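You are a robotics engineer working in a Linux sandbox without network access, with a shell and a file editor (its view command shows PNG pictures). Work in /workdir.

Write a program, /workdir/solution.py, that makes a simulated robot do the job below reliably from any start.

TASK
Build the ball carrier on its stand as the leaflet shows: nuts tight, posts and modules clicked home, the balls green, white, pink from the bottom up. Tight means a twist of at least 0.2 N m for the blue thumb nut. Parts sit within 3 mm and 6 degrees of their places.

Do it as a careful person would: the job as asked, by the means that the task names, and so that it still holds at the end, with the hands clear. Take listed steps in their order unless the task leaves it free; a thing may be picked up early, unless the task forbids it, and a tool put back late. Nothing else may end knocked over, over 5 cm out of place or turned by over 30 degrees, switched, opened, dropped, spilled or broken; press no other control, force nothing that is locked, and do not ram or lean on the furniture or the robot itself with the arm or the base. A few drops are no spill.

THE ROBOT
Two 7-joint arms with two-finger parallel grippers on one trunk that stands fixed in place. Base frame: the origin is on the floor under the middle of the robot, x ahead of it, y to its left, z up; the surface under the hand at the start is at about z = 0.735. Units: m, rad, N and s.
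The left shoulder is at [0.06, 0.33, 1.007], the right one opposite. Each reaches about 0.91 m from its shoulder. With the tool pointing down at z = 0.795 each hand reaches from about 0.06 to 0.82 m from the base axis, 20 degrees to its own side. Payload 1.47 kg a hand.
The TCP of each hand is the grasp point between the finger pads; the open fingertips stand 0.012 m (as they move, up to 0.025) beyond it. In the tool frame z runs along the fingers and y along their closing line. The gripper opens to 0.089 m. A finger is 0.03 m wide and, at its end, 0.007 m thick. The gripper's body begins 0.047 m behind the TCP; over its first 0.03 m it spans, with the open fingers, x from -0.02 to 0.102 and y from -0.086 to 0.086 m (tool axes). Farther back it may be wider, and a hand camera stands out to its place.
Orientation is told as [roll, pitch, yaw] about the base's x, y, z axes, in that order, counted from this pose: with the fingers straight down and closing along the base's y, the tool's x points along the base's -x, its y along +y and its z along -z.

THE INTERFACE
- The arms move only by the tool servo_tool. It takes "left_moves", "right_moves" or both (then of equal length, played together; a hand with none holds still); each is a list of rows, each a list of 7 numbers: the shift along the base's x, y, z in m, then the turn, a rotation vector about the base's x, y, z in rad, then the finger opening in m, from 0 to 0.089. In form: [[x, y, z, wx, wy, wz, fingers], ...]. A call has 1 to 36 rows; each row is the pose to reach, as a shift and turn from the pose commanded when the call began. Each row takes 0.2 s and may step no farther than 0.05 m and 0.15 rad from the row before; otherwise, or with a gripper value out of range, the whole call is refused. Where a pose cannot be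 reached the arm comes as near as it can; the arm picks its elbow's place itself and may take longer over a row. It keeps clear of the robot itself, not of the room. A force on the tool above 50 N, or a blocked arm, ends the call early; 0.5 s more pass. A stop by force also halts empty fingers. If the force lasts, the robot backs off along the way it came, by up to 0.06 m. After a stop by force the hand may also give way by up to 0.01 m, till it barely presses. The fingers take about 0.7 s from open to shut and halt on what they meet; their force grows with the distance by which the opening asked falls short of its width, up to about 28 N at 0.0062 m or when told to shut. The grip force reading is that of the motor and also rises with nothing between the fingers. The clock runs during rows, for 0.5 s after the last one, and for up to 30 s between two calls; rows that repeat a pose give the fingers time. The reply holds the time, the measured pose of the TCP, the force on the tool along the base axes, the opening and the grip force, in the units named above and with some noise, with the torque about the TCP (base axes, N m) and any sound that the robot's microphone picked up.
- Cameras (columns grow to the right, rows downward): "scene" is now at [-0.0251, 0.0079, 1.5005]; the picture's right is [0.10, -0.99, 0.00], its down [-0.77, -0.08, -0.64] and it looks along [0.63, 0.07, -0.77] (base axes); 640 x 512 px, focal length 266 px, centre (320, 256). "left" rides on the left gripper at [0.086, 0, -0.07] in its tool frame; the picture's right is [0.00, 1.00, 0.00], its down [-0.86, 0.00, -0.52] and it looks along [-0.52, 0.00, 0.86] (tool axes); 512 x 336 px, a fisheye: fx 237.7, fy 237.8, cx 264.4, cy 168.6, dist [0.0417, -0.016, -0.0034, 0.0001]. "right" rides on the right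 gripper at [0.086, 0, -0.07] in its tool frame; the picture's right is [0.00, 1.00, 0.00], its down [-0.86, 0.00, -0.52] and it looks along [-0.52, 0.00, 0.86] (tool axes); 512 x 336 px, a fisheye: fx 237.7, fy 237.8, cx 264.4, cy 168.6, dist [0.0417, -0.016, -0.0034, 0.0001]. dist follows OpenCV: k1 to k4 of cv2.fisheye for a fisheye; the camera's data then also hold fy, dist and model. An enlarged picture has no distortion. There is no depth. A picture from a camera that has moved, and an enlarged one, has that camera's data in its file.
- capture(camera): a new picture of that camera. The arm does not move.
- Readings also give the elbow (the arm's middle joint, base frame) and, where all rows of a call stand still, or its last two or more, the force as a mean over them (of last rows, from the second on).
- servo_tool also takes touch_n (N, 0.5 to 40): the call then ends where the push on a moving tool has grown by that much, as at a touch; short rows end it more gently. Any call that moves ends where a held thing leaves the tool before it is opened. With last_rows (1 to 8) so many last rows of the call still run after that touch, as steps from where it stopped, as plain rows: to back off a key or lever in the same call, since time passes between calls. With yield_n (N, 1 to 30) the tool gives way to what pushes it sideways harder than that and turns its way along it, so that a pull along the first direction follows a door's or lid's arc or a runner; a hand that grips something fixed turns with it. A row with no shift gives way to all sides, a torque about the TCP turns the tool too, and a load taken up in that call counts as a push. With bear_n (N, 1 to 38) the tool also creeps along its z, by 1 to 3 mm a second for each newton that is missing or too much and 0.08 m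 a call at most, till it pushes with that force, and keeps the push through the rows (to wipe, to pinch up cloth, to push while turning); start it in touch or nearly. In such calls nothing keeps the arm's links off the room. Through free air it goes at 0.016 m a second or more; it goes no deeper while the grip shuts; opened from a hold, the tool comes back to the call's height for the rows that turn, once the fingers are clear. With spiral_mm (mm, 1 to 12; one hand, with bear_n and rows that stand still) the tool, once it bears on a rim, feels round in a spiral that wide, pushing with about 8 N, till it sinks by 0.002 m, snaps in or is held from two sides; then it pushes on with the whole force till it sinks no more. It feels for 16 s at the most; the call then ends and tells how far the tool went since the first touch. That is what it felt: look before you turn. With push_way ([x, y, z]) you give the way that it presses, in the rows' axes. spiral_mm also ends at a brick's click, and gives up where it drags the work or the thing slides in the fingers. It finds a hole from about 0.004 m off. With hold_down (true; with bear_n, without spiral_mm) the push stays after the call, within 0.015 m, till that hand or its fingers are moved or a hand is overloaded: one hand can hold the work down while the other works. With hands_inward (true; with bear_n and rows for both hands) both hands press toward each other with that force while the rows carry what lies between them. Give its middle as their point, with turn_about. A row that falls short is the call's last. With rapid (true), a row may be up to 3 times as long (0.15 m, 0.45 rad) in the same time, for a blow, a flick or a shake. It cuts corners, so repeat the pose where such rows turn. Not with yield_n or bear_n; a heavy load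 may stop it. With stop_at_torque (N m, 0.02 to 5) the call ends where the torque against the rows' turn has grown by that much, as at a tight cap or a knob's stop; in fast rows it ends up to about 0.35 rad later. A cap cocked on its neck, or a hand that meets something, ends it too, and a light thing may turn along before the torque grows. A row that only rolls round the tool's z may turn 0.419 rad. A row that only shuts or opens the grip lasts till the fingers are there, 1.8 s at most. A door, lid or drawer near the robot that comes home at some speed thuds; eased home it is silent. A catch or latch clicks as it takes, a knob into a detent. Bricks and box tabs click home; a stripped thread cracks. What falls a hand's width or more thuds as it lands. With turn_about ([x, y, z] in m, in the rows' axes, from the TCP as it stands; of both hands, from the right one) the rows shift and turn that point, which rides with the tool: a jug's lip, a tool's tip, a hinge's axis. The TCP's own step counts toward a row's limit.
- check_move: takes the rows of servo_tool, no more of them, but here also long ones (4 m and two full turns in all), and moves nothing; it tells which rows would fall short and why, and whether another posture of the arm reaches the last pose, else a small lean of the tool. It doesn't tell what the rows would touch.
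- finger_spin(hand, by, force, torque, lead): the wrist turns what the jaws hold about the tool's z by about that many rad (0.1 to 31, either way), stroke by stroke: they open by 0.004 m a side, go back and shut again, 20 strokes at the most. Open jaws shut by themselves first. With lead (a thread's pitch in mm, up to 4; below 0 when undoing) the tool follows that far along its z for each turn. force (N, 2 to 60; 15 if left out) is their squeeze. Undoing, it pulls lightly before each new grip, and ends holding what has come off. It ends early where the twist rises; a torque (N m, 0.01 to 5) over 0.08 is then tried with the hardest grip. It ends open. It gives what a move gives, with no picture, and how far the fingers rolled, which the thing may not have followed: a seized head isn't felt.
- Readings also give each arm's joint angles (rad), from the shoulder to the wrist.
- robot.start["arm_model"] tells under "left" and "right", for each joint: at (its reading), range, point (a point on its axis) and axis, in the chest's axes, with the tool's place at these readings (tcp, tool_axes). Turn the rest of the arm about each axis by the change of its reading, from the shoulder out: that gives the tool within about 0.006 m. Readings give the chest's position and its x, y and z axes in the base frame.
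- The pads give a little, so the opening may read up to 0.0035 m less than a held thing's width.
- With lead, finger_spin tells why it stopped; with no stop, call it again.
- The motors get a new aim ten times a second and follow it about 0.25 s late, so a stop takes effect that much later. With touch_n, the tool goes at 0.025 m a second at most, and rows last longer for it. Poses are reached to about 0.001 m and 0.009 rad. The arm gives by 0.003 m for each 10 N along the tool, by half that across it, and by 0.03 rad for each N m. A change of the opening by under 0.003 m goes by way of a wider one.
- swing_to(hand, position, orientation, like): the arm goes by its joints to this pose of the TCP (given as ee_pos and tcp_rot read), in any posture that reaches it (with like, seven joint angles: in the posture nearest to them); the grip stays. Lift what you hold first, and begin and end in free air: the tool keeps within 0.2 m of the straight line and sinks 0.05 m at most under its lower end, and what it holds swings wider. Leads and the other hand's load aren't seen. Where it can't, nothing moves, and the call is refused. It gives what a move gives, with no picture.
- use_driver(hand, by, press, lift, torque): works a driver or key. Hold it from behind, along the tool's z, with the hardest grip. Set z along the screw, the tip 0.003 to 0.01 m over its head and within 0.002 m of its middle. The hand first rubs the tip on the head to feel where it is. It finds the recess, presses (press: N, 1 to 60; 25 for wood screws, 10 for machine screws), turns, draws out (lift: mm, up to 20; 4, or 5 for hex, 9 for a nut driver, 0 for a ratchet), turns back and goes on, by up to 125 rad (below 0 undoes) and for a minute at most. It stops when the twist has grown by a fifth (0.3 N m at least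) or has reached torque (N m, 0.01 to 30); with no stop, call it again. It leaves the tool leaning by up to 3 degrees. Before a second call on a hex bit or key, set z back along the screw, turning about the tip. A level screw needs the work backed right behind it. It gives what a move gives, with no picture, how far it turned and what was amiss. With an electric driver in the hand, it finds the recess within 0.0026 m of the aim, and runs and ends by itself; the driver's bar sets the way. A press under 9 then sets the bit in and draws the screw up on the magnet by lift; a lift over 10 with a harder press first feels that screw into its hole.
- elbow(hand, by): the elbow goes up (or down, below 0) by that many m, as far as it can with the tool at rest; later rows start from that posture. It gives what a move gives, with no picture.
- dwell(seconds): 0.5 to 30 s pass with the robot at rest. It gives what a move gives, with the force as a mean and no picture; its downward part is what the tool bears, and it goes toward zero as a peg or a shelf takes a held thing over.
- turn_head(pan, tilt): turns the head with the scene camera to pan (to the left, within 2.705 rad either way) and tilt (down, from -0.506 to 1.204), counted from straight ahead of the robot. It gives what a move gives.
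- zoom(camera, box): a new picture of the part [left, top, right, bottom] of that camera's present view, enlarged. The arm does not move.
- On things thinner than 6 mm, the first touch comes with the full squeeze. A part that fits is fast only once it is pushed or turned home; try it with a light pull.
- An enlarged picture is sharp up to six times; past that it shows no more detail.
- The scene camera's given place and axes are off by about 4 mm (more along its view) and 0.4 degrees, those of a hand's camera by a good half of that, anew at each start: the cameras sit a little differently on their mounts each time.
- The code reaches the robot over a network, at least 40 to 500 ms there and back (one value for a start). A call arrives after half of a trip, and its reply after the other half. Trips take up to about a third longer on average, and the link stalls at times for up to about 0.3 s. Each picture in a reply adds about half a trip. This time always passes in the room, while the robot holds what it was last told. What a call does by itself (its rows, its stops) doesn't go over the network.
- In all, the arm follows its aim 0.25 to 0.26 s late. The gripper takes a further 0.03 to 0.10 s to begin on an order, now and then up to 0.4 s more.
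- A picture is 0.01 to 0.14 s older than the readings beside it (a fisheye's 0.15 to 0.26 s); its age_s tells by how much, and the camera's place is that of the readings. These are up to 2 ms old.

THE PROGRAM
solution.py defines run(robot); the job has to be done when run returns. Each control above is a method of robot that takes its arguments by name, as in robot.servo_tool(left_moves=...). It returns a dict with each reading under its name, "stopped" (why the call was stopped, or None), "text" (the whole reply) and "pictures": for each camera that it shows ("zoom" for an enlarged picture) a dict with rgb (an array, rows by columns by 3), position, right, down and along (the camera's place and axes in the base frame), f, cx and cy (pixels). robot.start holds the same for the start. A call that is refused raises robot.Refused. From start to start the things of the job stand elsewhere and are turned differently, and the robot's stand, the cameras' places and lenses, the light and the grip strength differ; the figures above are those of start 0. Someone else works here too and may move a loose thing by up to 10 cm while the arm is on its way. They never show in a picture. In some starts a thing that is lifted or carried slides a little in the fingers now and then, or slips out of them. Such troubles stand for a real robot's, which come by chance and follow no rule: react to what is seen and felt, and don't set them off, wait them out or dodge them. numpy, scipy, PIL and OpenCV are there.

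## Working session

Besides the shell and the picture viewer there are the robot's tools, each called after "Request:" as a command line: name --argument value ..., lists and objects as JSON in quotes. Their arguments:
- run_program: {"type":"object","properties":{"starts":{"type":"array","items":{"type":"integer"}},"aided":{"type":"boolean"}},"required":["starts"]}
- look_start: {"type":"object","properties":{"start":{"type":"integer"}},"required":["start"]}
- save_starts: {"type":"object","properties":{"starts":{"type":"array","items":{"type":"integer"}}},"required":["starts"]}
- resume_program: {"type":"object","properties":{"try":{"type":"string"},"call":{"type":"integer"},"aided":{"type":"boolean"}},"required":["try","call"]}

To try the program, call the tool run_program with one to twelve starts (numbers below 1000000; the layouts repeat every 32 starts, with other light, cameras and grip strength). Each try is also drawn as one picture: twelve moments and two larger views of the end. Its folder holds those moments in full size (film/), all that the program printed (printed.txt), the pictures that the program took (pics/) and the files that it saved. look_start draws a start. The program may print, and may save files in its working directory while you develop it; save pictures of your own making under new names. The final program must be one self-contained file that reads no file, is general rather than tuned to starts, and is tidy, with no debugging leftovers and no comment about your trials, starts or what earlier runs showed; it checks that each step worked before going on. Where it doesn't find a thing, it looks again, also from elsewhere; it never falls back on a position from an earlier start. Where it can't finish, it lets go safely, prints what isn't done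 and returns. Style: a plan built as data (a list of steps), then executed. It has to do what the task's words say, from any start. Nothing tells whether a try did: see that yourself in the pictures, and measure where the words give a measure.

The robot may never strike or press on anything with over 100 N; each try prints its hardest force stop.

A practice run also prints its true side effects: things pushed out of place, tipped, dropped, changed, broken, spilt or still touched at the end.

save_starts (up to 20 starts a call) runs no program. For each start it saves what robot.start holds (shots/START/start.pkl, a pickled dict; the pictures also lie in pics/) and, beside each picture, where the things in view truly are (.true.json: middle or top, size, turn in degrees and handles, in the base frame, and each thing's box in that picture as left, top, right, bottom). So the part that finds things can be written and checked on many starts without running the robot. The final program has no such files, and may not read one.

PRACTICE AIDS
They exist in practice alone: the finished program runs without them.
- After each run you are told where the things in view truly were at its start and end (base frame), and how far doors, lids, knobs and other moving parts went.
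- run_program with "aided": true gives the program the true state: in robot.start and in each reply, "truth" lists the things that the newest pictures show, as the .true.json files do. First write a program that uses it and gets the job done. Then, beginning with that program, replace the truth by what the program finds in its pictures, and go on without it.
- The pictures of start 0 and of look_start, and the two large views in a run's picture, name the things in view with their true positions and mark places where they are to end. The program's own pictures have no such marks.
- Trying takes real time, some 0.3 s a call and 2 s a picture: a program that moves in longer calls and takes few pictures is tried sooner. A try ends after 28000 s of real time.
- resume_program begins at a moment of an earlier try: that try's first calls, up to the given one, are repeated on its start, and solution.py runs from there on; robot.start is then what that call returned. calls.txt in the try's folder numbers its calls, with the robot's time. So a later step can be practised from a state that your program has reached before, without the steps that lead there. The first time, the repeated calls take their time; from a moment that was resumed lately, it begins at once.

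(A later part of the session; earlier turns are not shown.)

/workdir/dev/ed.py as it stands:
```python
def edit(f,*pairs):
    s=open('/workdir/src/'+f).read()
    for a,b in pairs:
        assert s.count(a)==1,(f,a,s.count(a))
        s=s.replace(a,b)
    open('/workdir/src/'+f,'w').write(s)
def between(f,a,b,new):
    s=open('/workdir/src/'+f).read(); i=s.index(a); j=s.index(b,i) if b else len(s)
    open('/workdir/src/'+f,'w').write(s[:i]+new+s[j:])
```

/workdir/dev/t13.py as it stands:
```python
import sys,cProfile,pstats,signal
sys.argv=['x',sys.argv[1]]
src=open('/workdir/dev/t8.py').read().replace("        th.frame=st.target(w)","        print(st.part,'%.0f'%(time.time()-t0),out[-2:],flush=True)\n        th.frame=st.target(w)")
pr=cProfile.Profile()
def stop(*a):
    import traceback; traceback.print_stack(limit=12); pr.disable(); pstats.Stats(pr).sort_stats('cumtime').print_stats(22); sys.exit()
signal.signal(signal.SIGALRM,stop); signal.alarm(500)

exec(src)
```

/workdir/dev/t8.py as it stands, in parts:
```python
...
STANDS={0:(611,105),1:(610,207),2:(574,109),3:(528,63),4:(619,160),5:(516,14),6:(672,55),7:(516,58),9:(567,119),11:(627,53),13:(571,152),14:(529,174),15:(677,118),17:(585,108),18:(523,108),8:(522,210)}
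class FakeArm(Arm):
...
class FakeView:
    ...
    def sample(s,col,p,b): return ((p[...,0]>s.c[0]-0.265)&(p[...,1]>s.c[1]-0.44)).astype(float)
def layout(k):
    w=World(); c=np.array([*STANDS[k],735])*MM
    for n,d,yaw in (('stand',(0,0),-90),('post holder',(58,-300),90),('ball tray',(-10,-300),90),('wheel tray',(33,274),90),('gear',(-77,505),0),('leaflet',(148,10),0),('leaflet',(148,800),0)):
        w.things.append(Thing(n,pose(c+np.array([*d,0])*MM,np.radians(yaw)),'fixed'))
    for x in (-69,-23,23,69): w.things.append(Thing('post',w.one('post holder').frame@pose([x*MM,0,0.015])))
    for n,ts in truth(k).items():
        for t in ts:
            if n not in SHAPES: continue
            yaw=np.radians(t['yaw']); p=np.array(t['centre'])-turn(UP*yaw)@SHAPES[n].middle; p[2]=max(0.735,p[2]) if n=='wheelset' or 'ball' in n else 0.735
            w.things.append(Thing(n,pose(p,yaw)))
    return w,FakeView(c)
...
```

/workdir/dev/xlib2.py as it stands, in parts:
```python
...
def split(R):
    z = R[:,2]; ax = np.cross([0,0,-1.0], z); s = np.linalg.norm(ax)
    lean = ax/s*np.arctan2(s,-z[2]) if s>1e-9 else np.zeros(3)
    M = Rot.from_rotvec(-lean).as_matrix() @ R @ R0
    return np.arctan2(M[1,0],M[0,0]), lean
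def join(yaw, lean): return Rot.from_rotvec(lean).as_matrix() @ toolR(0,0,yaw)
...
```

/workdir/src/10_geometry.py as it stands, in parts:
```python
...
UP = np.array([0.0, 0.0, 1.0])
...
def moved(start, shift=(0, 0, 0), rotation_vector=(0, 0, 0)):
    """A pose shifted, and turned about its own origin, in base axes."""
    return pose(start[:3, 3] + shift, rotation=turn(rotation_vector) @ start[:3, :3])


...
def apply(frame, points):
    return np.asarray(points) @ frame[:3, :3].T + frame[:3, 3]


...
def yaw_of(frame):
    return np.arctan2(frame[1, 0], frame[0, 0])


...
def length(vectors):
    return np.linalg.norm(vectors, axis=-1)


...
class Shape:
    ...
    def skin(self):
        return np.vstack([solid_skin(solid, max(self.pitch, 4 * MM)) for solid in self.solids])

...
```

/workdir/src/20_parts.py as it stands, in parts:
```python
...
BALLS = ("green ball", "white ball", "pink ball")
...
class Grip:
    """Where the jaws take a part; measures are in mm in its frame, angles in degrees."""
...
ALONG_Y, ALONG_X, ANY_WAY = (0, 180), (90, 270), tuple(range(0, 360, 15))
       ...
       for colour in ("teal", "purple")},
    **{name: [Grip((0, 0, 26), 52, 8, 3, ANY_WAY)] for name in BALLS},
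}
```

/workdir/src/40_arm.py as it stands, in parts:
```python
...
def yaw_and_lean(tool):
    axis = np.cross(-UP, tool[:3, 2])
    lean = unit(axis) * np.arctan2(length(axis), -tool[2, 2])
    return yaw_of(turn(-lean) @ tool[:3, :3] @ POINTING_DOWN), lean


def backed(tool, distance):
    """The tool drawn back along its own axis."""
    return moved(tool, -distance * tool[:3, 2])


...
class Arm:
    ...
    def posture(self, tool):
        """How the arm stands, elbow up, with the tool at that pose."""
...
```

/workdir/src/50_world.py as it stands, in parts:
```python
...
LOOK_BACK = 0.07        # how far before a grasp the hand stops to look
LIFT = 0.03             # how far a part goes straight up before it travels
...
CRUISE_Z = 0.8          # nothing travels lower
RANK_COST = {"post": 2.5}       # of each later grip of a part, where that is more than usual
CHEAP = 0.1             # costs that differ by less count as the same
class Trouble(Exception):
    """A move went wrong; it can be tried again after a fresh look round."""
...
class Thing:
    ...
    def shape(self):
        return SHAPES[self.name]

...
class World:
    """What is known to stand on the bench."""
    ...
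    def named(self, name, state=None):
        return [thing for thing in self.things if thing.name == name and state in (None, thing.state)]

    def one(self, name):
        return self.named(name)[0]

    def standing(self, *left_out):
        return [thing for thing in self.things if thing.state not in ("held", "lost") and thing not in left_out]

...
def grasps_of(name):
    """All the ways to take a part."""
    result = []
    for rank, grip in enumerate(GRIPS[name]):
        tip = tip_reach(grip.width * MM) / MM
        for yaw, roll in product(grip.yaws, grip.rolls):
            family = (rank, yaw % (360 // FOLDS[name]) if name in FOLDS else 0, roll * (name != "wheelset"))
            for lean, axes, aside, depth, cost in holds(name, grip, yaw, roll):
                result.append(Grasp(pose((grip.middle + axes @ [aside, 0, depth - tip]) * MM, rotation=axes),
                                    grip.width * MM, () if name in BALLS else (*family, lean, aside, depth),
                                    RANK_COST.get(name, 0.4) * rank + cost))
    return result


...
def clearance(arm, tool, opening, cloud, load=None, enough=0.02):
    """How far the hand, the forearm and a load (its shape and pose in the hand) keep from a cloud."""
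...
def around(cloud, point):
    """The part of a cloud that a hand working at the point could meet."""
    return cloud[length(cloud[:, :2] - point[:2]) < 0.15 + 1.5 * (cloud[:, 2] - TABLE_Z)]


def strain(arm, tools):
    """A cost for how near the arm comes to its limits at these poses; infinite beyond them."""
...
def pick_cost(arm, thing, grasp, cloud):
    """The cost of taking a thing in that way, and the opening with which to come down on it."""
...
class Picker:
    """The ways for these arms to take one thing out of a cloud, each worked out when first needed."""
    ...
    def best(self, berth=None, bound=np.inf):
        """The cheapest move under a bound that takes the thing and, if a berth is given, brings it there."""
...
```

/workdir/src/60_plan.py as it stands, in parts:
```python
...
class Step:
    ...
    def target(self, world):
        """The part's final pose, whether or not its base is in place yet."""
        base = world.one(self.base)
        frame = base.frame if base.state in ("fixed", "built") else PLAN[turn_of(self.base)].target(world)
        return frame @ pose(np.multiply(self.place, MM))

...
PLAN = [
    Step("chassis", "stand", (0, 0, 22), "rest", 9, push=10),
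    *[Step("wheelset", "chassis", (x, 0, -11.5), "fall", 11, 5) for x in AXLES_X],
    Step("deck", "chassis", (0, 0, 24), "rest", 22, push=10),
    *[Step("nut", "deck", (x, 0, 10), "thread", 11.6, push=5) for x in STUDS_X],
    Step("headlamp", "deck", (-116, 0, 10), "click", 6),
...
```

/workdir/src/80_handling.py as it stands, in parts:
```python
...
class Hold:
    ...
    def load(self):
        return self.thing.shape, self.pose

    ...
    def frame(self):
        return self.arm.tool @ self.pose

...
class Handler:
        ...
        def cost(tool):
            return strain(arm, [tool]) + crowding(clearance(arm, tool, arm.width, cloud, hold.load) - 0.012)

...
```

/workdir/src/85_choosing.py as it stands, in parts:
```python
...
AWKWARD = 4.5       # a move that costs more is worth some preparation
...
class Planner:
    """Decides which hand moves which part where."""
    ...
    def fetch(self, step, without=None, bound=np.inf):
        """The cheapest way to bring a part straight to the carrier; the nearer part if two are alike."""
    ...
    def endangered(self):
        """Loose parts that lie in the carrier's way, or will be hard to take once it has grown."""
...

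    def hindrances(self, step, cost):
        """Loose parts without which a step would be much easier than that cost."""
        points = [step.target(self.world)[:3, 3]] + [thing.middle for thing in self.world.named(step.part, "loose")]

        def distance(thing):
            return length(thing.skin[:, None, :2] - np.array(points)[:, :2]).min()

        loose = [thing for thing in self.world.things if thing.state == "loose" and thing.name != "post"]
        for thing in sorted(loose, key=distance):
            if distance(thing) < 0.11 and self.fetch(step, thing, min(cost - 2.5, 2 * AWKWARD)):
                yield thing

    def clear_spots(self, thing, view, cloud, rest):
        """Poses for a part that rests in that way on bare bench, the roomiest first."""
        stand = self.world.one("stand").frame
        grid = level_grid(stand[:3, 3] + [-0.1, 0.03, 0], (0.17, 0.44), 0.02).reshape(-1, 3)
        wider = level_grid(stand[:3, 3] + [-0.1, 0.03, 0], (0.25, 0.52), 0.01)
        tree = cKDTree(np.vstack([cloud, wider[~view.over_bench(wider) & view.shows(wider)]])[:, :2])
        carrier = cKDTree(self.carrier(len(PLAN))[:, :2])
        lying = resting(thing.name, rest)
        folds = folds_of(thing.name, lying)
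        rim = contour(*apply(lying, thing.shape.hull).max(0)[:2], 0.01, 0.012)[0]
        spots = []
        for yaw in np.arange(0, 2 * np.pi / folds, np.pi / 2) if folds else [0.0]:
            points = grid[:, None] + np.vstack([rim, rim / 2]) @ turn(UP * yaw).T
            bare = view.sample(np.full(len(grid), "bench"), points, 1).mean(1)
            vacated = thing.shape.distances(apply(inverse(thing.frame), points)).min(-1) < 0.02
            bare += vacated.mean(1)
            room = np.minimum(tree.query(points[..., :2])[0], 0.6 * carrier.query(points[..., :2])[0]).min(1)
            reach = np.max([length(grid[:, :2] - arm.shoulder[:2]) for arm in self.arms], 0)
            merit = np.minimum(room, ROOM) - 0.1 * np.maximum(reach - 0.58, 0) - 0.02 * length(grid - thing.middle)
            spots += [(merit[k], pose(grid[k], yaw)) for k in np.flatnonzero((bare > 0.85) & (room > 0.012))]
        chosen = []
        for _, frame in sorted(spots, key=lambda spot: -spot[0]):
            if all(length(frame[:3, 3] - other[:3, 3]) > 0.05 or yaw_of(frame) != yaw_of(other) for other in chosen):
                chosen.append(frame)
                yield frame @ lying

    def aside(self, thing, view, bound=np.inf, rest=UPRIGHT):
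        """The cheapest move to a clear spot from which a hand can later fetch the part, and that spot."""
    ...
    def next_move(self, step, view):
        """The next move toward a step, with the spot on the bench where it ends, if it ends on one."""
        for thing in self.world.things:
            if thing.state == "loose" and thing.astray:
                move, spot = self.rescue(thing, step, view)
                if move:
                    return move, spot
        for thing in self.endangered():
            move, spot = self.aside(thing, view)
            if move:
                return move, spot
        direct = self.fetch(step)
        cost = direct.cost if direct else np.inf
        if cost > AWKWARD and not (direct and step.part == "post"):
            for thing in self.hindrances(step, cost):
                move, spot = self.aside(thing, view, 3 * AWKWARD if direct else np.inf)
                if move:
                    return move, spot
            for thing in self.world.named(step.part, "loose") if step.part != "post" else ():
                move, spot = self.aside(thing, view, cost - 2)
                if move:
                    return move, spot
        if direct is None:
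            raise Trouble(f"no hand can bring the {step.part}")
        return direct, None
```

```bash
cd /workdir && pkill -f t8.py; python - <<'E'
exec(open('dev/ed.py').read())
edit('85_choosing.py',("""        for thing in self.endangered():
            move, spot = self.aside(thing, view)
            if move:
                return move, spot""","""        for thing in self.endangered():
            move, spot = self.aside(thing, view)
            if move:
                self.passed[thing] = apply(spot, thing.shape.middle)
                return move, spot"""))
E
(timeout 560 python dev/t8.py 6 > /tmp/t8_6.txt 2>&1 &) ; cat dev/t6.py | head -14; ls shots runs/018_start4 | head -60; python - <<'E'
import sys
sys.argv=['x','4']
exec(open('/workdir/dev/t8.py').read().split("if __name__=='__main__'")[0])
w,v=layout(4)
for t in w.things: print(t.name,np.round(t.middle*1e3),round(np.degrees(yaw_of(t.frame))))
E
```

```text
exec(open('/workdir/dev/common.py').read())
import time
files=sorted(glob.glob('/workdir/runs/00[89]_start*/scene.pkl'),key=lambda f:int(f.split('start')[1].split('/')[0]))
D={int(f.split('start')[1].split('/')[0]):pickle.load(open(f,'rb')) for f in files}
NAMES={'cart chassis':'chassis','wheelset':'wheelset','cart deck':'deck','teal rack frame':'teal frame','purple rack frame':'purple frame','green cargo ball':'green ball','white cargo ball':'white ball','pink cargo ball':'pink ball','rack cross':'cross','blue thumb nut':'nut','drive motor':'motor','battery block':'battery','receiver block':'receiver','headlamp':'headlamp'}
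def truth(k):
    T={}
    for t in json.load(open(f'/workdir/shots/{k%32}/pics/000_scene.true.json'))['things']: T.setdefault(NAMES.get(t['name'],t['name']),[]).append(t)
    return T
import json
if __name__=='__main__':
  for k in map(int,sys.argv[2].split(',')) if len(sys.argv)>2 else D:
    d=D[k]; v=View(stitched(*d['tiles'])); T=truth(k)
    for n in sys.argv[1].split(','):
runs/018_start4:
arms.txt
calls.txt
film
film.png
log.txt
pics
printed.txt
solution.py
world00.pkl
world01.pkl
world02.pkl
world03.pkl
world04.pkl
world05.pkl
world06.pkl
world07.pkl
world08.pkl
world09.pkl
world10.pkl
world11.pkl
world12.pkl
world13.pkl
world14.pkl
world15.pkl
world16.pkl
world17.pkl
world18.pkl
world19.pkl

shots:
0
1
10
11
12
13
14
15
16
17
18
19
2
3
4
5
6
7
8
9
stand [619. 160. 750.] -90
post holder [ 677. -140.  742.] 90
ball tray [ 609. -140.  739.] 90
wheel tray [652. 434. 739.] 90
gear [542. 665. 748.] 0
leaflet [843. 170. 866.] 0
leaflet [843. 960. 866.] 0
post [ 677. -209.  833.] 90
post [ 677. -163.  833.] 90
post [ 677. -117.  833.] 90
post [677. -71. 833.] 90
chassis [540. 443. 758.] 92
wheelset [739. 500. 763.] 34
wheelset [713. 268. 763.] 107
deck [524.  44. 743.] -90
teal frame [410. 144. 740.] -22
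purple frame [452. 347. 740.] -97
green ball [ 490. -233.  761.] -159
white ball [ 868. -125.  761.] 115
pink ball [766.   2. 761.] 86
cross [437. 484. 747.] -39
nut [691. 165. 742.] -149
nut [360. 349. 742.] -160
motor [ 778. -258.  752.] 82
battery [431. -16. 750.] -115
receiver [738. -48. 746.] -180
headlamp [416. -86. 750.] -114
```

```bash
cd /workdir && grep -E "MOVE|TROUBLE" runs/018_start4/log.txt | cut -c1-150; tail -3 runs/018_start4/printed.txt | cut -c1-300; cat /tmp/t8_6.txt
```

```text
42 t125 MOVE wheelset left 0 0.00 [711.4 267.9 -0.0 y107.1] to [403.3 -209.4 0.0 y0.0]
61 t172 MOVE deck left 0 0.00 [522.2 45.1 -0.0 y-89.7] to [503.3 130.6 0.0 y90.0]
81 t223 MOVE chassis left 0 0.00 [538.5 449.1 -0.0 y92.6] to None
103 t292 MOVE wheelset left 0 1.34 [403.3 -209.4 0.0 y0.0] to None
123 t337 MOVE wheelset left 0 1.10 [737.5 499.2 -0.0 y33.4] to None
143 t382 MOVE deck left 0 0.00 [503.3 130.6 0.0 y90.0] to None
164 t433 MOVE nut left 0 0.00 [690.7 165.3 -0.0 y2.3] to None
193 t648 MOVE nut left 0 0.45 [359.0 348.8 -0.0 y-1.1] to None
223 t862 MOVE headlamp left 0 0.00 [413.1 -88.5 -0.0 y67.9] to None
226 t873 TROUBLE the headlamp lies otherwise than was planned for
232 t884 MOVE headlamp left 0 0.00 [414.7 -90.4 0.0 y-113.7] to None
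242 t910 TROUBLE the deck could not be measured
257 t942 MOVE headlamp left 0 0.80 [415.1 -89.5 0.0 y-113.6] to None
260 t954 TROUBLE the headlamp lies otherwise than was planned for
266 t964 MOVE headlamp left 0 0.00 [417.2 -90.1 0.0 y66.9] to None
269 t976 TROUBLE the headlamp lies otherwise than was planned for
275 t988 MOVE headlamp left 0 2.00 [416.7 -90.0 0.0 y-113.7] to None
302 t1042 MOVE motor right 10 1.02 [792.8 -259.3 -0.0 y81.9] to [423.7 -110.4 0.0 y180.0]
322 t1094 MOVE motor left 0 0.10 [423.7 -110.4 0.0 y180.0] to None
343 t1140 MOVE battery left 0 0.00 [430.2 -14.2 -0.0 y66.7] to None
365 t1190 TROUBLE no hand can bring the receiver
367 t1190 TROUBLE no hand can bring the receiver
369 t1190 TROUBLE no hand can bring the receiver
371 t1190 TROUBLE no hand can bring the receiver
373 t1190 TROUBLE no hand can bring the receiver
375 t1190 TROUBLE no hand can bring the receiver
377 t1190 MOVE post left 10 2.12 [683.4 -70.0 15.0 y90.1] to None
398 t1257 MOVE post left 20 3.21 [683.5 -116.0 15.0 y90.1] to None
419 t1302 MOVE post right 10 1.50 [683.6 -208.0 15.0 y90.1] to None
441 t1352 MOVE post right 20 3.57 [683.5 -162.0 15.0 y90.1] to None
462 t1397 MOVE teal frame left 0 0.14 [409.1 144.7 -0.0 y67.6] to None
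483 t1452 MOVE purple frame left 0 0.16 [451.9 347.2 -0.0 y-7.0] to None
503 t1497 MOVE green ball left -10 0.39 [490.8 -232.6 -0.0 y-0.4] to None
523 t1548 MOVE white ball right 30 5.36 [869.1 -125.2 -0.0 y-0.4] to [483.7 -50.4 0.0 y0.0]
541 t1594 MOVE white ball left 0 0.00 [483.7 -50.4 0.0 y0.0] to None
561 t1643 MOVE pink ball left 20 3.20 [765.8 2.6 -0.0 y-0.0] to None
580 t1690 MOVE cross left 0 0.00 [436.6 483.8 -0.0 y50.7] to None
skipped 9 no hand can bring the receiver
all done
calls 600 real 1607 sounds ssssssst
```

View /workdir/shots/4/pics/000_scene.png

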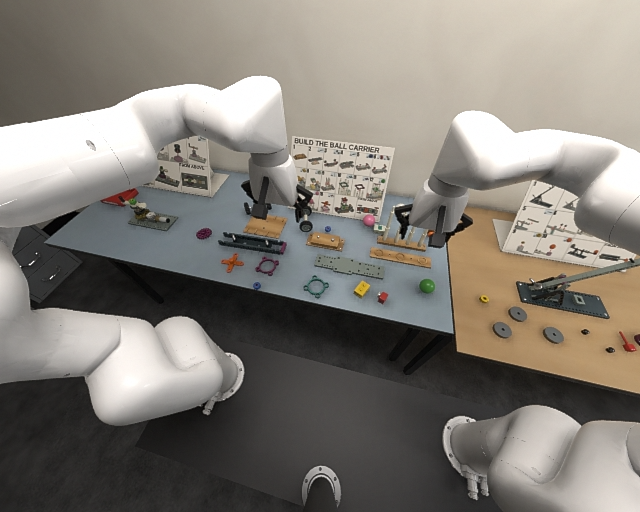

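```bash
cd /workdir && cat /tmp/t8_6.txt; python - <<'E'
import sys,glob
sys.argv=['x','4']
exec(open('/workdir/dev/t8.py').read().split("if __name__=='__main__'")[0])
for f in sorted(glob.glob('runs/01[4-9]_start*/world00.pkl')):
    W=pickle.load(open(f,'rb')); s=[t for t in W if t[0]=='stand'][0][1]
    print(f[5:16],np.round(s[:2,3]*1e3),round(np.degrees(yaw_of(s))),[(t[0][:5],*np.round((t[1]-s)[:2,3]*1e3).astype(int).tolist(),round(np.degrees(yaw_of(t[1])))) for t in W if t[2]=='fixed' and t[0]!='stand'])
E
```

```text
017_start0/ [623. 109.] -90 [('leafl', 136, 46, -3), ('leafl', 146, 806, 0), ('post ', 62, -299, 90), ('ball ', -9, -299, 90), ('wheel', 35, 275, 90), ('gear', -81, 504, 0)]
017_start1/ [622. 210.] -90 [('leafl', 167, 83, 0), ('leafl', 149, 801, 0), ('post ', 60, -300, 90), ('ball ', -11, -300, 90), ('wheel', 34, 275, 90)]
017_start11 [623.  61.] -90 [('leafl', 139, -10, 1), ('leafl', 148, 808, 0), ('post ', 60, -301, 90), ('ball ', -10, -301, 90), ('wheel', 35, 275, 90), ('gear', -79, 507, 0)]
017_start13 [571. 160.] -90 [('leafl', 159, -13, -1), ('leafl', 148, 799, 0), ('post ', 60, -301, 90), ('ball ', -10, -300, 90), ('wheel', 35, 274, 90)]
017_start17 [572. 110.] -90 [('leafl', 146, -74, 3), ('leafl', 146, 801, 0), ('post ', 60, -300, 90), ('ball ', -10, -299, 90), ('wheel', 35, 275, 90), ('gear', -78, 506, 0)]
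017_start2/ [572. 110.] -90 [('leafl', 135, -16, 3), ('leafl', 149, 810, 0), ('post ', 60, -300, 90), ('ball ', -9, -300, 90), ('wheel', 35, 275, 90), ('gear', -80, 506, 0)]
017_start3/ [522.  61.] -90 [('leafl', 151, -91, -4), ('leafl', 149, 804, 0), ('post ', 60, -300, 90), ('ball ', -10, -300, 90), ('wheel', 35, 275, 90), ('gear', -77, 507, 0)]
017_start5/ [523.  10.] -90 [('leafl', 146, 25, -1), ('leafl', 145, 806, 0), ('post ', 62, -300, 90), ('ball ', -9, -301, 90), ('wheel', 35, 275, 90), ('gear', -81, 505, 0)]
017_start7/ [522.  59.] -90 [('leafl', 152, 21, -2), ('leafl', 148, 806, 0), ('post ', 60, -300, 90), ('ball ', -10, -301, 90), ('wheel', 35, 275, 90), ('gear', -80, 504, 0)]
017_start9/ [574. 111.] -90 [('leafl', 151, -2, 2), ('leafl', 146, 804, 0), ('post ', 60, -300, 90), ('ball ', -10, -300, 90), ('wheel', 34, 275, 90), ('gear', -75, 513, 0)]
018_start0/ [623. 109.] -90 [('leafl', 136, 46, -3), ('leafl', 147, 807, 0), ('post ', 62, -299, 90), ('ball ', -9, -299, 90), ('wheel', 35, 275, 90), ('gear', -81, 504, 0)]
018_start11 [622.  61.] -90 [('leafl', 139, -4, 1), ('leafl', 149, 809, 0), ('post ', 61, -301, 90), ('ball ', -10, -301, 90), ('wheel', 36, 275, 90), ('gear', -79, 507, 0)]
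018_start15 [672. 110.] -90 [('leafl', 157, -27, -4), ('leafl', 147, 800, -1), ('post ', 62, -299, 90), ('ball ', -9, -299, 90), ('wheel', 35, 275, 90), ('gear', -77, 508, 0)]
018_start18 [524. 110.] -90 [('leafl', 159, 58, 1), ('leafl', 150, 808, 0), ('post ', 60, -300, 90), ('ball ', -9, -301, 91), ('wheel', 35, 275, 90), ('gear', -75, 512, 0)]
018_start2/ [572. 110.] -90 [('leafl', 135, -16, 3), ('leafl', 149, 810, 0), ('post ', 60, -300, 90), ('ball ', -9, -300, 90), ('wheel', 34, 275, 90), ('gear', -81, 506, 0)]
018_start3/ [522.  61.] -90 [('leafl', 151, -90, -4), ('leafl', 150, 804, 0), ('post ', 60, -300, 90), ('ball ', -9, -300, 90), ('wheel', 35, 275, 90), ('gear', -78, 507, 0)]
018_start33 [623. 210.] -90 [('leafl', 165, 84, 0), ('leafl', 149, 797, -1), ('post ', 60, -301, 90), ('ball ', -10, -300, 90), ('wheel', 34, 274, 90)]
018_start4/ [623. 161.] -90 [('leafl', 163, 6, 1), ('leafl', 151, 806, 0), ('post ', 60, -300, 90), ('ball ', -10, -300, 90), ('wheel', 35, 275, 90)]
018_start41 [572. 109.] -90 [('leafl', 151, 3, 2), ('leafl', 148, 804, 0), ('post ', 60, -300, 90), ('ball ', -10, -300, 90), ('wheel', 35, 275, 90), ('gear', -75, 512, 0)]
018_start5/ [522.  10.] -90 [('leafl', 147, 25, -1), ('leafl', 147, 807, 0), ('post ', 62, -300, 90), ('ball ', -9, -300, 90), ('wheel', 35, 275, 90), ('gear', -80, 506, 0)]
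018_start6/ [673.  60.] -90 [('leafl', 147, 6, 0), ('leafl', 149, 807, 0), ('post ', 60, -299, 90), ('ball ', -10, -300, 90), ('wheel', 35, 275, 90), ('gear', -81, 506, 0)]
018_start7/ [522.  60.] -90 [('leafl', 151, 21, -2), ('leafl', 147, 806, 0), ('post ', 60, -300, 90), ('ball ', -10, -301, 90), ('wheel', 34, 275, 90), ('gear', -81, 503, 0)]
```

```bash
cd /workdir && pkill -f t8.py; python - <<'E'
s=open('dev/t8.py').read()
s=s.replace("def layout(k):\n","""def layout(k):
    fs=sorted(glob.glob('/workdir/runs/0[12]*_start%d/world00.pkl'%k)+glob.glob('/workdir/runs/0[2-9]*_start%d/world00.pkl'%(k+32)))
    if fs and fs[-1]>'/workdir/runs/017':
        w=World(); w.things+=[Thing(*t) for t in pickle.load(open(fs[-1],'rb'))]
        return w,FakeView(w.one('stand').frame[:3,3])
""")
open('dev/t8.py','w').write(s)
E
sed -i 's/signal.alarm(500)/signal.alarm(280)/' dev/t13.py; (python dev/t13.py 6 > /tmp/t8_6.txt 2>&1 &) ; python dev/t13.py 4 2>&1 | cut -c1-200 | tail -1;  sleep 200; cut -c1-200 /tmp/t8_6.txt | head -40
```

```text
4 <wheelset l0/0.0 to 443,250> <deck l0/0.4 to 503,630> <motor r10/0.9 to 423,-142> receiver:NONE post:l10/2.1 post:l-20/4.2 post:r10/1.6 post:r20/4.9 <white ball r30/5.3 to 483,-49> pink b:l20/1.6 50
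chassis 6 ['<deck l0/0.0 to 733,489>', '<headlamp r10/2.8 to 553,45>']
wheelset 1 ['<headlamp r10/2.8 to 553,45>', 'wheels:l0/1.8']
wheelset 1 ['wheels:l0/1.8', 'wheels:l10/1.9']
deck 1 ['wheels:l0/1.8', 'wheels:l10/1.9']
nut 2 ['wheels:l0/1.8', 'wheels:l10/1.9']
nut 2 ['wheels:l0/1.8', 'wheels:l10/1.9']
headlamp 0 ['wheels:l0/1.8', 'wheels:l10/1.9']
motor 1 ['wheels:l0/1.8', 'wheels:l10/1.9']
battery 1 ['wheels:l0/1.8', 'wheels:l10/1.9']
receiver 2 ['wheels:l0/1.8', 'wheels:l10/1.9']
post 2 ['wheels:l10/1.9', 'post:r10/2.3']
post 10 ['post:r10/2.3', 'post:r20/5.3']
post 2 ['post:r10/2.3', 'post:r20/5.3']
post 3 ['post:r20/5.3', 'post:r20/4.4']
teal frame 2 ['post:r20/5.3', 'post:r20/4.4']
purple frame 1 ['post:r20/5.3', 'post:r20/4.4']
green ball 1 ['post:r20/4.4', 'green :r10/3.6']
white ball 2 ['green :r10/3.6', 'white :r0/2.0']
pink ball 2 ['white :r0/2.0', 'pink b:r10/2.5']
cross 2 ['white :r0/2.0', 'pink b:r10/2.5']
6 <wheelset l0/0.0 to 473,429> <deck l0/0.0 to 733,489> <headlamp r10/2.8 to 553,45> wheels:l0/1.8 wheels:l10/1.9 post:r10/2.3 post:r20/5.3 post:r20/4.4 green :r10/3.6 white :r0/2.0 pink b:r10/2.5 44s
```

```bash
cd /workdir && cat > /tmp/a.py <<'E'
import sys,glob
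sys.argv=['x','4']
exec(open('/workdir/dev/t8.py').read().split("if __name__=='__main__'")[0])
w=World(); w.things+=[Thing(*t) for t in pickle.load(open('runs/018_start4/world09.pkl','rb'))]
for t in w.things: print(t.name,t.state,np.round(t.middle*1e3),round(np.degrees(yaw_of(t.frame))))
th=w.one('receiver'); arms=[FakeArm('left'),FakeArm('right')]
cloud=around(w.cloud(th),th.middle)
for g in grasps_of('receiver'):
    if g.cost>1: continue
    tool=th.frame@g.tool
    row=[]
    for a in arms:
        looking, lifted = backed(tool, LOOK_BACK), moved(tool, UP * LIFT)
        op=g.width+0.008
        who=min(w.standing(th),key=lambda o:min(clearance(a,at,op,o.skin) for at in (tool,backed(tool,0.03),looking,lifted)))
        row.append('%s strain %.1f clr %s %s cost %.1f'%(a.side[0],strain(a,[tool,looking,lifted]),[round(clearance(a,at,op,cloud)*1e3) for at in (tool,backed(tool,0.03),looking,lifted)],who.name[:5],pick_cost(a,th,g,cloud)[0]))
    print(round(np.degrees(yaw_and_lean(tool)[0])),g.kind[3],round(g.width*1e3),' | '.join(row))
E
python /tmp/a.py
```

```text
stand fixed [624. 160. 750.] -90
leaflet fixed [863. 168. 866.] 1
leaflet fixed [850. 967. 866.] 0
post holder fixed [ 684. -139.  743.] 90
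ball tray fixed [ 613. -140.  739.] 90
wheel tray fixed [658. 436. 739.] 90
post loose [ 684. -208.  833.] 90
post loose [ 684. -162.  833.] 90
post loose [ 683. -116.  833.] 90
post loose [683. -70. 833.] 90
chassis built [623. 166. 780.] -90
wheelset built [624.  50. 773.] -90
wheelset built [623. 270. 773.] -90
deck built [623. 160. 789.] -90
nut built [624.  90. 798.] -90
nut built [623. 230. 798.] -90
headlamp built [623. 280. 806.] -90
motor built [637.  50. 808.] -90
battery built [623. 122. 806.] -90
receiver loose [739. -47. 746.] 1
teal frame loose [409. 145. 740.] 68
purple frame loose [452. 347. 740.] -7
green ball loose [ 491. -233.  761.] 0
cross loose [437. 484. 747.] 51
white ball loose [ 869. -125.  761.] 0
pink ball loose [766.   3. 761.] 0
1 0 48 l strain inf clr [-6, -2, 6, -2] pink  cost inf | r strain inf clr [-6, -2, 6, -2] pink  cost inf
1 -10 48 l strain inf clr [-8, -8, -8, -3] post cost inf | r strain 1.2 clr [-8, -8, -8, -3] post cost inf
1 10 48 l strain inf clr [-4, -1, 6, 2] pink  cost inf | r strain inf clr [-4, -1, 6, 2] pink  cost inf
1 -20 48 l strain 1.4 clr [-26, -33, -25, -25] post cost inf | r strain 0.5 clr [-26, -33, -25, -25] post cost inf
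1 20 48 l strain inf clr [-6, -3, 7, 2] pink  cost inf | r strain inf clr [-6, -3, 7, 2] pink  cost inf
1 -30 48 l strain 0.0 clr [-35, -35, -20, -35] post cost inf | r strain 0.5 clr [-35, -35, -20, -35] post cost inf
1 30 48 l strain inf clr [-6, -6, 3, 2] pink  cost inf | r strain inf clr [-6, -6, 3, 2] pink  cost inf
1 -42 48 l strain 0.2 clr [-32, -19, -5, -32] post cost inf | r strain 0.8 clr [-32, -19, -5, -32] post cost inf
1 42 48 l strain inf clr [-39, -40, -40, -27] leafl cost inf | r strain inf clr [-39, -40, -40, -27] leafl cost inf
1 -52 48 l strain inf clr [-21, -9, -3, -20] post cost inf | r strain inf clr [-21, -9, -3, -20] post cost inf
1 52 48 l strain inf clr [-37, -48, -43, -38] leafl cost inf | r strain inf clr [-37, -37, -30, -38] leafl cost inf
-179 0 48 l strain inf clr [-6, -6, -3, -6] pink  cost inf | r strain inf clr [-6, -6, -3, -6] pink  cost inf
-179 -10 48 l strain inf clr [-11, -3, 10, 2] leafl cost inf | r strain inf clr [-11, -3, 10, 2] leafl cost inf
-179 10 48 l strain inf clr [-22, -25, -23, -20] post cost inf | r strain 0.4 clr [-22, -25, -23, -20] post cost inf
-179 -20 48 l strain inf clr [-10, -10, -10, -11] leafl cost inf | r strain inf clr [-10, -10, -10, -11] leafl cost inf
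-179 20 48 l strain 1.1 clr [-35, -35, -25, -35] post cost inf | r strain 0.0 clr [-35, -35, -25, -35] post cost inf
-179 -30 48 l strain inf clr [-10, -10, -10, -10] leafl cost inf | r strain inf clr [-10, -10, -10, -10] leafl cost inf
-179 30 48 l strain 0.0 clr [-35, -29, -14, -35] post cost inf | r strain 0.5 clr [-35, -29, -14, -35] post cost inf
-179 -42 48 l strain inf clr [-39, -40, -40, -27] leafl cost inf | r strain inf clr [-39, -40, -40, -27] leafl cost inf
-179 42 48 l strain 0.2 clr [-23, -13, -5, -24] post cost inf | r strain 0.8 clr [-23, -13, -5, -24] post cost inf
-179 -52 48 l strain inf clr [-37, -48, -43, -38] leafl cost inf | r strain inf clr [-29, -37, -38, -38] leafl cost inf
-179 52 48 l strain inf clr [-14, -9, -3, -14] post cost inf | r strain inf clr [-14, -9, -3, -14] post cost inf
91 0 34 l strain inf clr [-3, -3, 0, -3] post cost inf | r strain inf clr [-3, -3, 0, -3] post cost inf
91 -10 34 l strain inf clr [-4, -6, -9, -3] post cost inf | r strain inf clr [-4, -6, -9, -3] post cost inf
91 10 34 l strain inf clr [-2, 0, 7, -2] post cost inf | r strain inf clr [-2, 0, 7, -2] post cost inf
91 -20 34 l strain inf clr [-9, -9, -9, -9] post cost inf | r strain 1.0 clr [-9, -9, -9, -9] post cost inf
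91 20 34 l strain inf clr [5, 10, 20, 9] post  cost inf | r strain inf clr [5, 10, 20, 9] post  cost inf
91 -30 34 l strain inf clr [-9, -9, -9, -9] post cost inf | r strain 0.4 clr [-9, -9, -9, -9] post cost inf
91 30 34 l strain inf clr [4, 4, 14, 14] pink  cost inf | r strain inf clr [4, 4, 14, 14] pink  cost inf
91 -42 34 l strain inf clr [-9, -9, -9, -9] post cost inf | r strain 0.2 clr [-18, -9, -9, -9] post cost inf
91 42 34 l strain 1.7 clr [-2, -4, 4, 8] pink  cost inf | r strain inf clr [-2, -4, 4, 8] pink  cost inf
91 -52 34 l strain inf clr [-28, -9, -9, -9] post cost inf | r strain 0.2 clr [-33, -9, -9, -9] post cost inf
91 52 34 l strain 1.3 clr [-6, -6, -3, 7] pink  cost inf | r strain inf clr [-6, -6, -3, 7] pink  cost inf
-89 0 34 l strain inf clr [-3, -3, 0, -3] post cost inf | r strain inf clr [-3, -3, 0, -3] post cost inf
-89 -10 34 l strain inf clr [-3, -3, 0, -3] post cost inf | r strain inf clr [-3, -3, 0, -3] post cost inf
-89 10 34 l strain inf clr [-4, -6, -9, -3] post cost inf | r strain inf clr [-4, -6, -9, -3] post cost inf
-89 -20 34 l strain inf clr [-2, 3, 18, -2] post cost inf | r strain inf clr [-2, 3, 18, -2] post cost inf
-89 20 34 l strain inf clr [-9, -9, -9, -9] post cost inf | r strain 1.0 clr [-9, -9, -9, -9] post cost inf
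-89 -30 34 l strain inf clr [4, 4, 14, 11] pink  cost inf | r strain inf clr [4, 4, 14, 11] pink  cost inf
-89 30 34 l strain inf clr [-9, -9, -9, -9] post cost inf | r strain 0.4 clr [-9, -9, -9, -9] post cost inf
-89 -42 34 l strain 1.7 clr [-2, -4, 4, 15] pink  cost inf | r strain inf clr [-2, -4, 4, 15] pink  cost inf
-89 42 34 l strain inf clr [-9, -9, -9, -9] post cost inf | r strain 0.2 clr [-18, -9, -9, -9] post cost inf
-89 -52 34 l strain 1.3 clr [-12, -6, -3, 8] stand cost inf | r strain inf clr [-12, -6, -3, 8] stand cost inf
-89 52 34 l strain inf clr [-28, -9, -9, -9] post cost inf | r strain 0.2 clr [-33, -9, -9, -9] post cost inf
```

```bash
cd /workdir && python - <<'E'
exec(open('dev/ed.py').read())
between('85_choosing.py',"    def hindrances(","    def clear_spots(",'''    def neighbours(self, step):
        """The loose parts that lie close to a step's part or to its place, the nearest first."""
        points = [step.target(self.world)[:3, 3]] + [thing.middle for thing in self.world.named(step.part, "loose")]
        distances = {thing: length(thing.skin[:, None, :2] - np.array(points)[:, :2]).min()
                     for thing in self.world.things if thing.state == "loose" and thing.name != "post"}
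        return [thing for thing in sorted(distances, key=distances.get) if distances[thing] < 0.11]

''')
between('85_choosing.py',"        direct = self.fetch(step)\n        cost",None,'''        direct = self.fetch(step)
        if direct and (direct.cost < AWKWARD or step.part == "post"):
            return direct, None
        for thing, bound in self.preparations(step, direct.cost if direct else np.inf):
            move, spot = self.aside(thing, view, bound)
            if move:
                return move, spot
        if direct is None:
            raise Trouble(f"no hand can bring the {step.part}")
        return direct, None
''')
edit('85_choosing.py',("    def clear_spots(",'''    def preparations(self, step, cost):
        """Parts that are worth setting aside before a step of that cost, each with what that may cost."""
        neighbours = self.neighbours(step)
        for thing in neighbours:
            if self.fetch(step, thing, min(cost - 2.5, 2 * AWKWARD)):
                yield thing, max(cost, 3 * AWKWARD)
        for thing in neighbours:
            if thing.name == step.part:
                yield thing, cost - 2
        for thing in neighbours:
            if thing.name != step.part and cost > 4 * AWKWARD:
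                yield thing, cost

    def clear_spots('''))
E
cat > /tmp/b.py <<'E'
import sys,glob
sys.argv=['x','4']
exec(open('/workdir/dev/t8.py').read().split("if __name__=='__main__'")[0])
import matplotlib
E
cat > /tmp/b.py <<'E'
import sys,glob
sys.argv=['x','4']
exec(open('/workdir/dev/t8.py').read().split("if __name__=='__main__'")[0])
img=np.full((700,1300,3),255,np.uint8); rows=[]; gaps=[]
for k in sorted(STANDS):
    w,v=layout(k); s=w.one('stand').frame[:3,3]
    for t in w.things:
        if t.state=='loose' and t.name!='post':
            m=t.middle; d=min(length((m-[0.06,sg*0.33,0])[:2]) for sg in (1,-1))
            g=min(cKDTree(o.skin[o.skin[:,2]<0.78][:,:2]).query(t.skin[:,:2])[0].min() for o in w.things if o is not t and (o.skin[:,2]<0.78).any())
            rows.append((m[0],m[1],(m-s)[0],(m-s)[1],d,length(m[:2]),g))
            cv2.circle(img,(int(700-(m-s)[1]*1e3),int(350-(m-s)[0]*1e3)),4,(0,0,255) if t.shape.radius>0.06 else (0,0,0),-1)
for t in w.things:
    if t.state=='fixed':
        for p in t.skin-s: cv2.circle(img,(int(700-p[1]*1e3),int(350-p[0]*1e3)),1,(200,150,100),-1)
cv2.imwrite('/tmp/m.png',img)
print(np.round(np.percentile(rows,[0,2,10,25,50,75,90,98,100],axis=0)*1e3))
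E
python /tmp/b.py; python dev/t8.py 4
```

```text
[[ 287. -452. -264. -487.  255.  302.    0.]
 [ 307. -369. -235. -453.  276.  319.    0.]
 [ 332. -284. -216. -401.  311.  373.    2.]
 [ 400. -154. -194. -277.  383.  460.   19.]
 [ 491.   29.  -99.  -92.  469.  577.   30.]
 [ 615.  274.   59.  154.  588.  693.   41.]
 [ 717.  429.  106.  323.  675.  766.   51.]
 [ 781.  551.  185.  403.  755.  889.   75.]
 [ 869.  583.  246.  442.  835. 1015.   97.]]
4 <wheelset l0/0.0 to 443,250> <deck l0/0.4 to 503,630> <motor r10/0.9 to 423,-142> receiver:NONE post:l10/2.1 post:l-20/4.2 post:r10/1.6 post:r20/4.9 <white ball r30/5.3 to 483,-49> pink b:l20/1.6 51s
```

View /tmp/m.png

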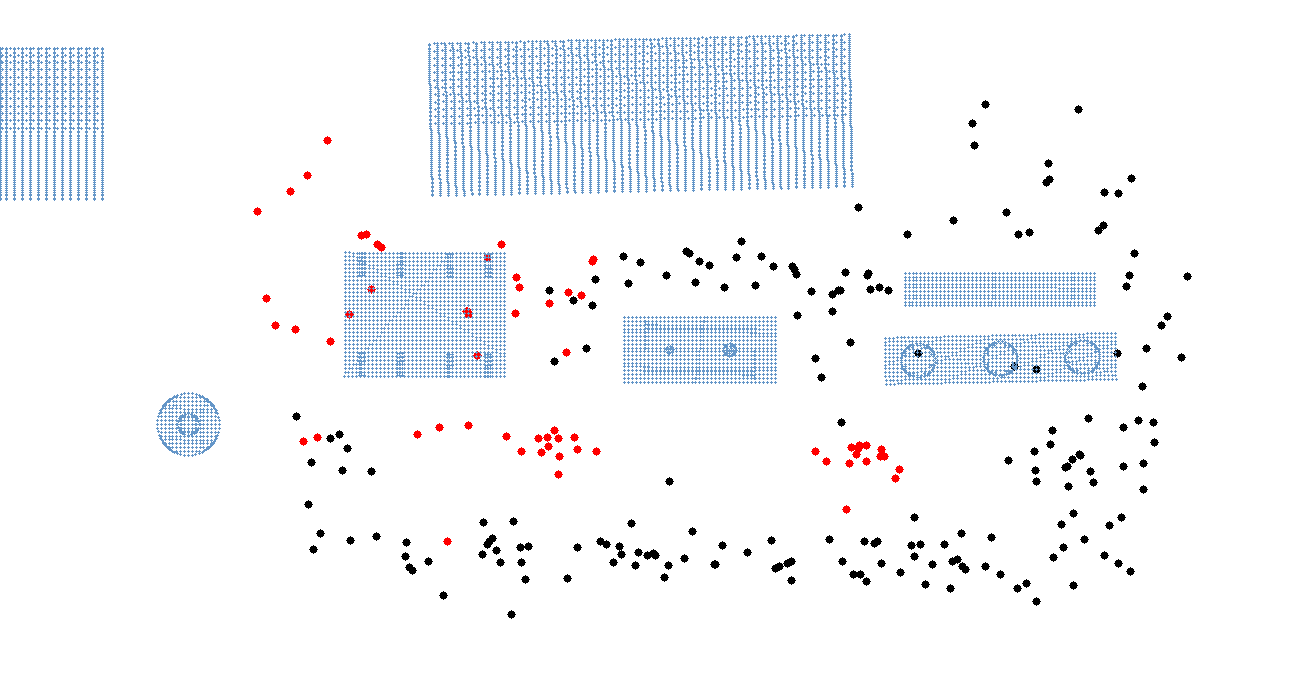

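```bash
cd /workdir && cat > /tmp/a.py <<'E'
import sys,glob
sys.argv=['x','4']
exec(open('/workdir/dev/t8.py').read().split("if __name__=='__main__'")[0])
w=World(); w.things+=[Thing(*t) for t in pickle.load(open('runs/018_start4/world09.pkl','rb'))]
th=w.one('receiver'); arms=[FakeArm('left'),FakeArm('right')]; pk=w.one('pink ball')
P=Planner(w,arms); v=FakeView(w.one('stand').frame[:3,3])
print([t.name for t in P.neighbours(PLAN[9])])
m=Picker(arms,pk,w.cloud(pk)).best(); print('pink',m and m.cost)
m=Picker(arms,th,w.cloud(pk,th)).best(); print('rec',m and (m.cost,m.pick.kind))
for th in (pk,th):
  cloud=around(w.cloud(th,pk),th.middle); res=[]
  for g in grasps_of(th.name):
    if g.cost>1: continue
    tool=th.frame@g.tool
    for a in arms:
        looking, lifted = backed(tool, LOOK_BACK), moved(tool, UP * LIFT)
        op=g.width+0.008
        clr=[round(clearance(a,at,op,cloud)*1e3) for at in (tool,backed(tool,0.03),looking,lifted)]
        sl=[round(a.posture(t).slack*1e3) for t in (tool,looking,lifted)]
        if min(clr)>-4 and min(sl)>-15:
            who=min(w.standing(th,pk),key=lambda o:min(clearance(a,at,op,o.skin) for at in (tool,backed(tool,0.03),looking,lifted)))
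            print(th.name,a.side,round(np.degrees(yaw_and_lean(tool)[0])),round(np.degrees(np.arcsin(tool[2,0]))),clr,sl,who.name,round(a.posture(tool).bend,2),round(a.posture(tool).roll,2),pick_cost(a,th,g,cloud)[0])
E
python /tmp/a.py
```

```text
['receiver', 'pink ball']
pink None
rec (np.float64(9.603030990655206), (1, 90, 0, 42, np.float64(9.0), np.float64(8.05)))
pink ball left 0 -10 [-1, 20, 20, 20] [-13, -6, -14] receiver 1.19 0.48 inf
pink ball left 0 -20 [-2, 15, 11, 16] [23, 42, 23] receiver 0.77 0.61 inf
pink ball right 0 -20 [-2, 15, 11, 16] [20, 40, 21] receiver 0.78 5.67 inf
pink ball right 15 -10 [5, 20, 20, 20] [-12, -3, -12] receiver 1.17 6.08 inf
pink ball left 15 -20 [2, -3, -3, 7] [10, 25, 10] post 0.92 0.91 inf
pink ball right 15 -20 [2, -3, -3, 7] [27, 50, 28] post 0.7 6.02 inf
pink ball right 30 -10 [2, 2, 2, 2] [-11, -3, -12] post 1.17 0.09 inf
pink ball left 30 -20 [0, 3, 3, 2] [-7, 2, -7] post 1.17 1.15 inf
pink ball right 30 -20 [0, 3, 3, 2] [29, 52, 29] post 0.69 0.12 inf
pink ball left 120 20 [-3, 11, 20, 8] [15, 31, 15] leaflet 0.87 2.32 inf
pink ball left 120 30 [-3, 14, 20, 10] [39, 66, 41] leaflet 0.62 2.05 inf
pink ball left 135 10 [-2, 15, 20, 13] [-12, -4, -12] receiver 1.19 2.75 inf
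pink ball left 135 20 [-1, 19, 20, 14] [25, 46, 26] receiver 0.74 2.64 inf
pink ball left 150 10 [-2, 20, 20, 17] [-9, -1, -10] receiver 1.17 3.04 inf
pink ball left 150 20 [-2, 20, 20, 18] [31, 54, 31] receiver 0.68 3.01 inf
pink ball right 150 20 [-2, 20, 20, 18] [-9, 0, -10] receiver 1.17 1.99 inf
pink ball left 150 30 [-2, 14, 20, 19] [64, 101, 66] motor 0.32 2.92 inf
pink ball right 150 30 [-2, 14, 20, 19] [7, 22, 8] motor 0.98 1.78 inf
pink ball left 165 10 [-2, 20, 20, 18] [-10, -1, -10] receiver 1.17 3.33 inf
pink ball left 165 20 [-2, 11, 10, 17] [30, 52, 30] receiver 0.69 3.39 inf
pink ball right 165 20 [-2, 11, 10, 17] [8, 23, 8] receiver 0.95 2.23 inf
pink ball left 165 30 [-3, 10, 10, 10] [62, 98, 64] motor 0.35 3.55 inf
pink ball right 165 30 [-3, 10, 10, 10] [30, 54, 32] motor 0.7 1.97 inf
pink ball left 180 10 [-1, 16, 18, 18] [-13, -6, -14] receiver 1.19 3.62 inf
pink ball left 180 20 [-2, 15, 11, 15] [23, 42, 23] receiver 0.77 3.75 inf
pink ball right 180 20 [-2, 15, 11, 15] [20, 40, 21] receiver 0.78 2.53 inf
pink ball right -165 10 [3, 11, 11, 16] [-12, -3, -12] leaflet 1.17 2.94 inf
pink ball right -150 10 [4, 19, 19, 18] [-11, -3, -12] leaflet 1.17 3.23 inf
pink ball right -135 10 [0, 16, 20, 13] [-14, -6, -14] leaflet 1.18 3.53 inf
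pink ball left -60 -20 [-3, 11, 20, 8] [15, 31, 15] leaflet 0.87 5.46 inf
pink ball left -60 -30 [-3, 14, 20, 10] [39, 66, 41] leaflet 0.62 5.19 inf
pink ball left -45 -10 [-2, 15, 20, 13] [-12, -4, -12] receiver 1.19 5.89 inf
pink ball left -45 -20 [-1, 19, 20, 14] [25, 46, 26] receiver 0.74 5.78 inf
pink ball left -45 -30 [-1, 2, 20, 10] [55, 88, 57] receiver 0.43 5.54 inf
pink ball left -30 -10 [-2, 20, 20, 17] [-9, -1, -10] receiver 1.17 6.18 inf
pink ball left -15 -10 [-2, 20, 20, 20] [-10, -1, -10] receiver 1.17 0.19 inf
receiver left 91 30 [5, 13, 20, 14] [-1, 11, 0] leaflet 1.14 1.77 inf
receiver left 91 42 [2, 8, 17, 8] [9, 24, 11] leaflet 1.01 1.48 2.3124052749147848
receiver left 91 52 [1, -3, -3, 7] [12, 29, 16] motor 1.03 1.29 inf
receiver left -89 -30 [5, 16, 20, 11] [-1, 11, 0] leaflet 1.14 4.91 inf
receiver left -89 -42 [2, 8, 17, 15] [9, 24, 11] leaflet 1.01 4.63 2.3124052749147848
```

```bash
cd /workdir && python - <<'E'
exec(open('dev/ed.py').read())
edit('20_parts.py',("""    **{name: [Grip((0, 0, 26), 52, 8, 3, ANY_WAY)] for name in BALLS},""",
"""    **{name: [Grip((0, 0, 26), 52, depth, 3, ANY_WAY, (0, -18, 18)) for depth in (8, 4)] for name in BALLS},"""))
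edit('50_world.py',("""() if name in BALLS else (*family, lean, aside, depth),""","""(rank,) if name in BALLS else (*family, lean, aside, depth),"""),
('RANK_COST = {"post": 2.5}       # of each later grip of a part, where that is more than usual','RANK_COST = dict.fromkeys(("post", *BALLS), 2.5)    # of each later grip of a part, where that is more than usual'))
E
(python dev/t8.py 15 > /tmp/t8_6.txt 2>&1 &) ; python dev/t8.py 4; sleep 20; cat /tmp/t8_6.txt
```

```text
4 <wheelset l0/0.0 to 443,250> <deck l0/0.4 to 503,630> <motor r10/0.9 to 423,-142> <pink ball l-10/1.0 to 483,-49> receiv:l-42/17.6 [rece 12s] post:l10/2.1 post:l-20/4.2 post:r10/1.6 post:r20/4.9 <white ball r28/4.6 to 463,50> [whit 10s] 67s
```

```bash
cd /workdir && python - <<'E'
exec(open('dev/ed.py').read())
edit('85_choosing.py',("yield thing, cost - 2","yield thing, 1.3 * cost - 3.4"))
E
cat /tmp/t8_6.txt; grep -E "MOVE|TROUBLE" runs/018_start15/log.txt | cut -c1-150 | tail -32
```

```text
42 t117 MOVE wheelset left 0 0.00 [709.1 294.2 0.0 y25.1] to [432.4 59.6 -0.0 y0.0]
49 t137 TROUBLE the wheelset has left the hand
55 t145 MOVE wheelset left 0 0.00 [708.5 294.5 -0.0 y25.4] to [432.4 59.6 -0.0 y0.0]
75 t191 MOVE battery left 0 0.22 [739.2 181.6 -0.0 y167.6] to [452.4 -180.4 -0.0 y0.0]
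95 t234 MOVE chassis left 0 0.00 [583.5 245.3 0.0 y-92.3] to None
115 t274 MOVE wheelset left 0 1.34 [432.4 59.6 -0.0 y0.0] to None
135 t311 MOVE wheelset left 0 1.75 [724.3 543.5 0.0 y21.2] to None
155 t349 MOVE deck left 0 0.00 [513.3 -37.2 0.0 y-83.2] to None
175 t388 MOVE nut left 0 0.06 [600.3 -32.1 -0.0 y0.1] to None
205 t586 MOVE nut left 20 3.22 [781.1 67.7 -0.0 y-0.1] to [512.6 18.5 -0.0 y0.0]
224 t629 MOVE nut left 0 0.00 [512.6 18.5 -0.0 y0.0] to None
251 t818 MOVE headlamp left 0 0.82 [440.5 -261.9 -0.0 y24.0] to None
262 t845 TROUBLE the deck could not be measured
278 t876 MOVE headlamp left 0 0.90 [440.1 -263.1 0.0 y23.8] to None
298 t915 MOVE motor left 10 1.33 [539.3 -222.1 0.0 y-105.8] to None
319 t955 MOVE battery left 0 0.00 [452.4 -180.4 -0.0 y0.0] to None
370 t1040 MOVE receiver right -10 2.92 [505.1 -312.4 -0.0 y135.7] to None
391 t1080 MOVE post right 20 3.37 [734.1 -258.8 15.0 y90.0] to None
412 t1118 MOVE post left 30 8.58 [734.2 -120.8 15.0 y90.0] to None
415 t1128 TROUBLE the post is not where it was
424 t1144 MOVE post left 42 16.01 [734.1 -166.8 15.0 y90.0] to None
447 t1189 MOVE post right 10 2.23 [734.1 -212.8 15.0 y90.0] to None
476 t1238 TROUBLE no hand can bring the post
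478 t1238 TROUBLE no hand can bring the post
480 t1238 TROUBLE no hand can bring the post
482 t1238 TROUBLE no hand can bring the post
484 t1238 TROUBLE no hand can bring the post
486 t1238 TROUBLE no hand can bring the post
```

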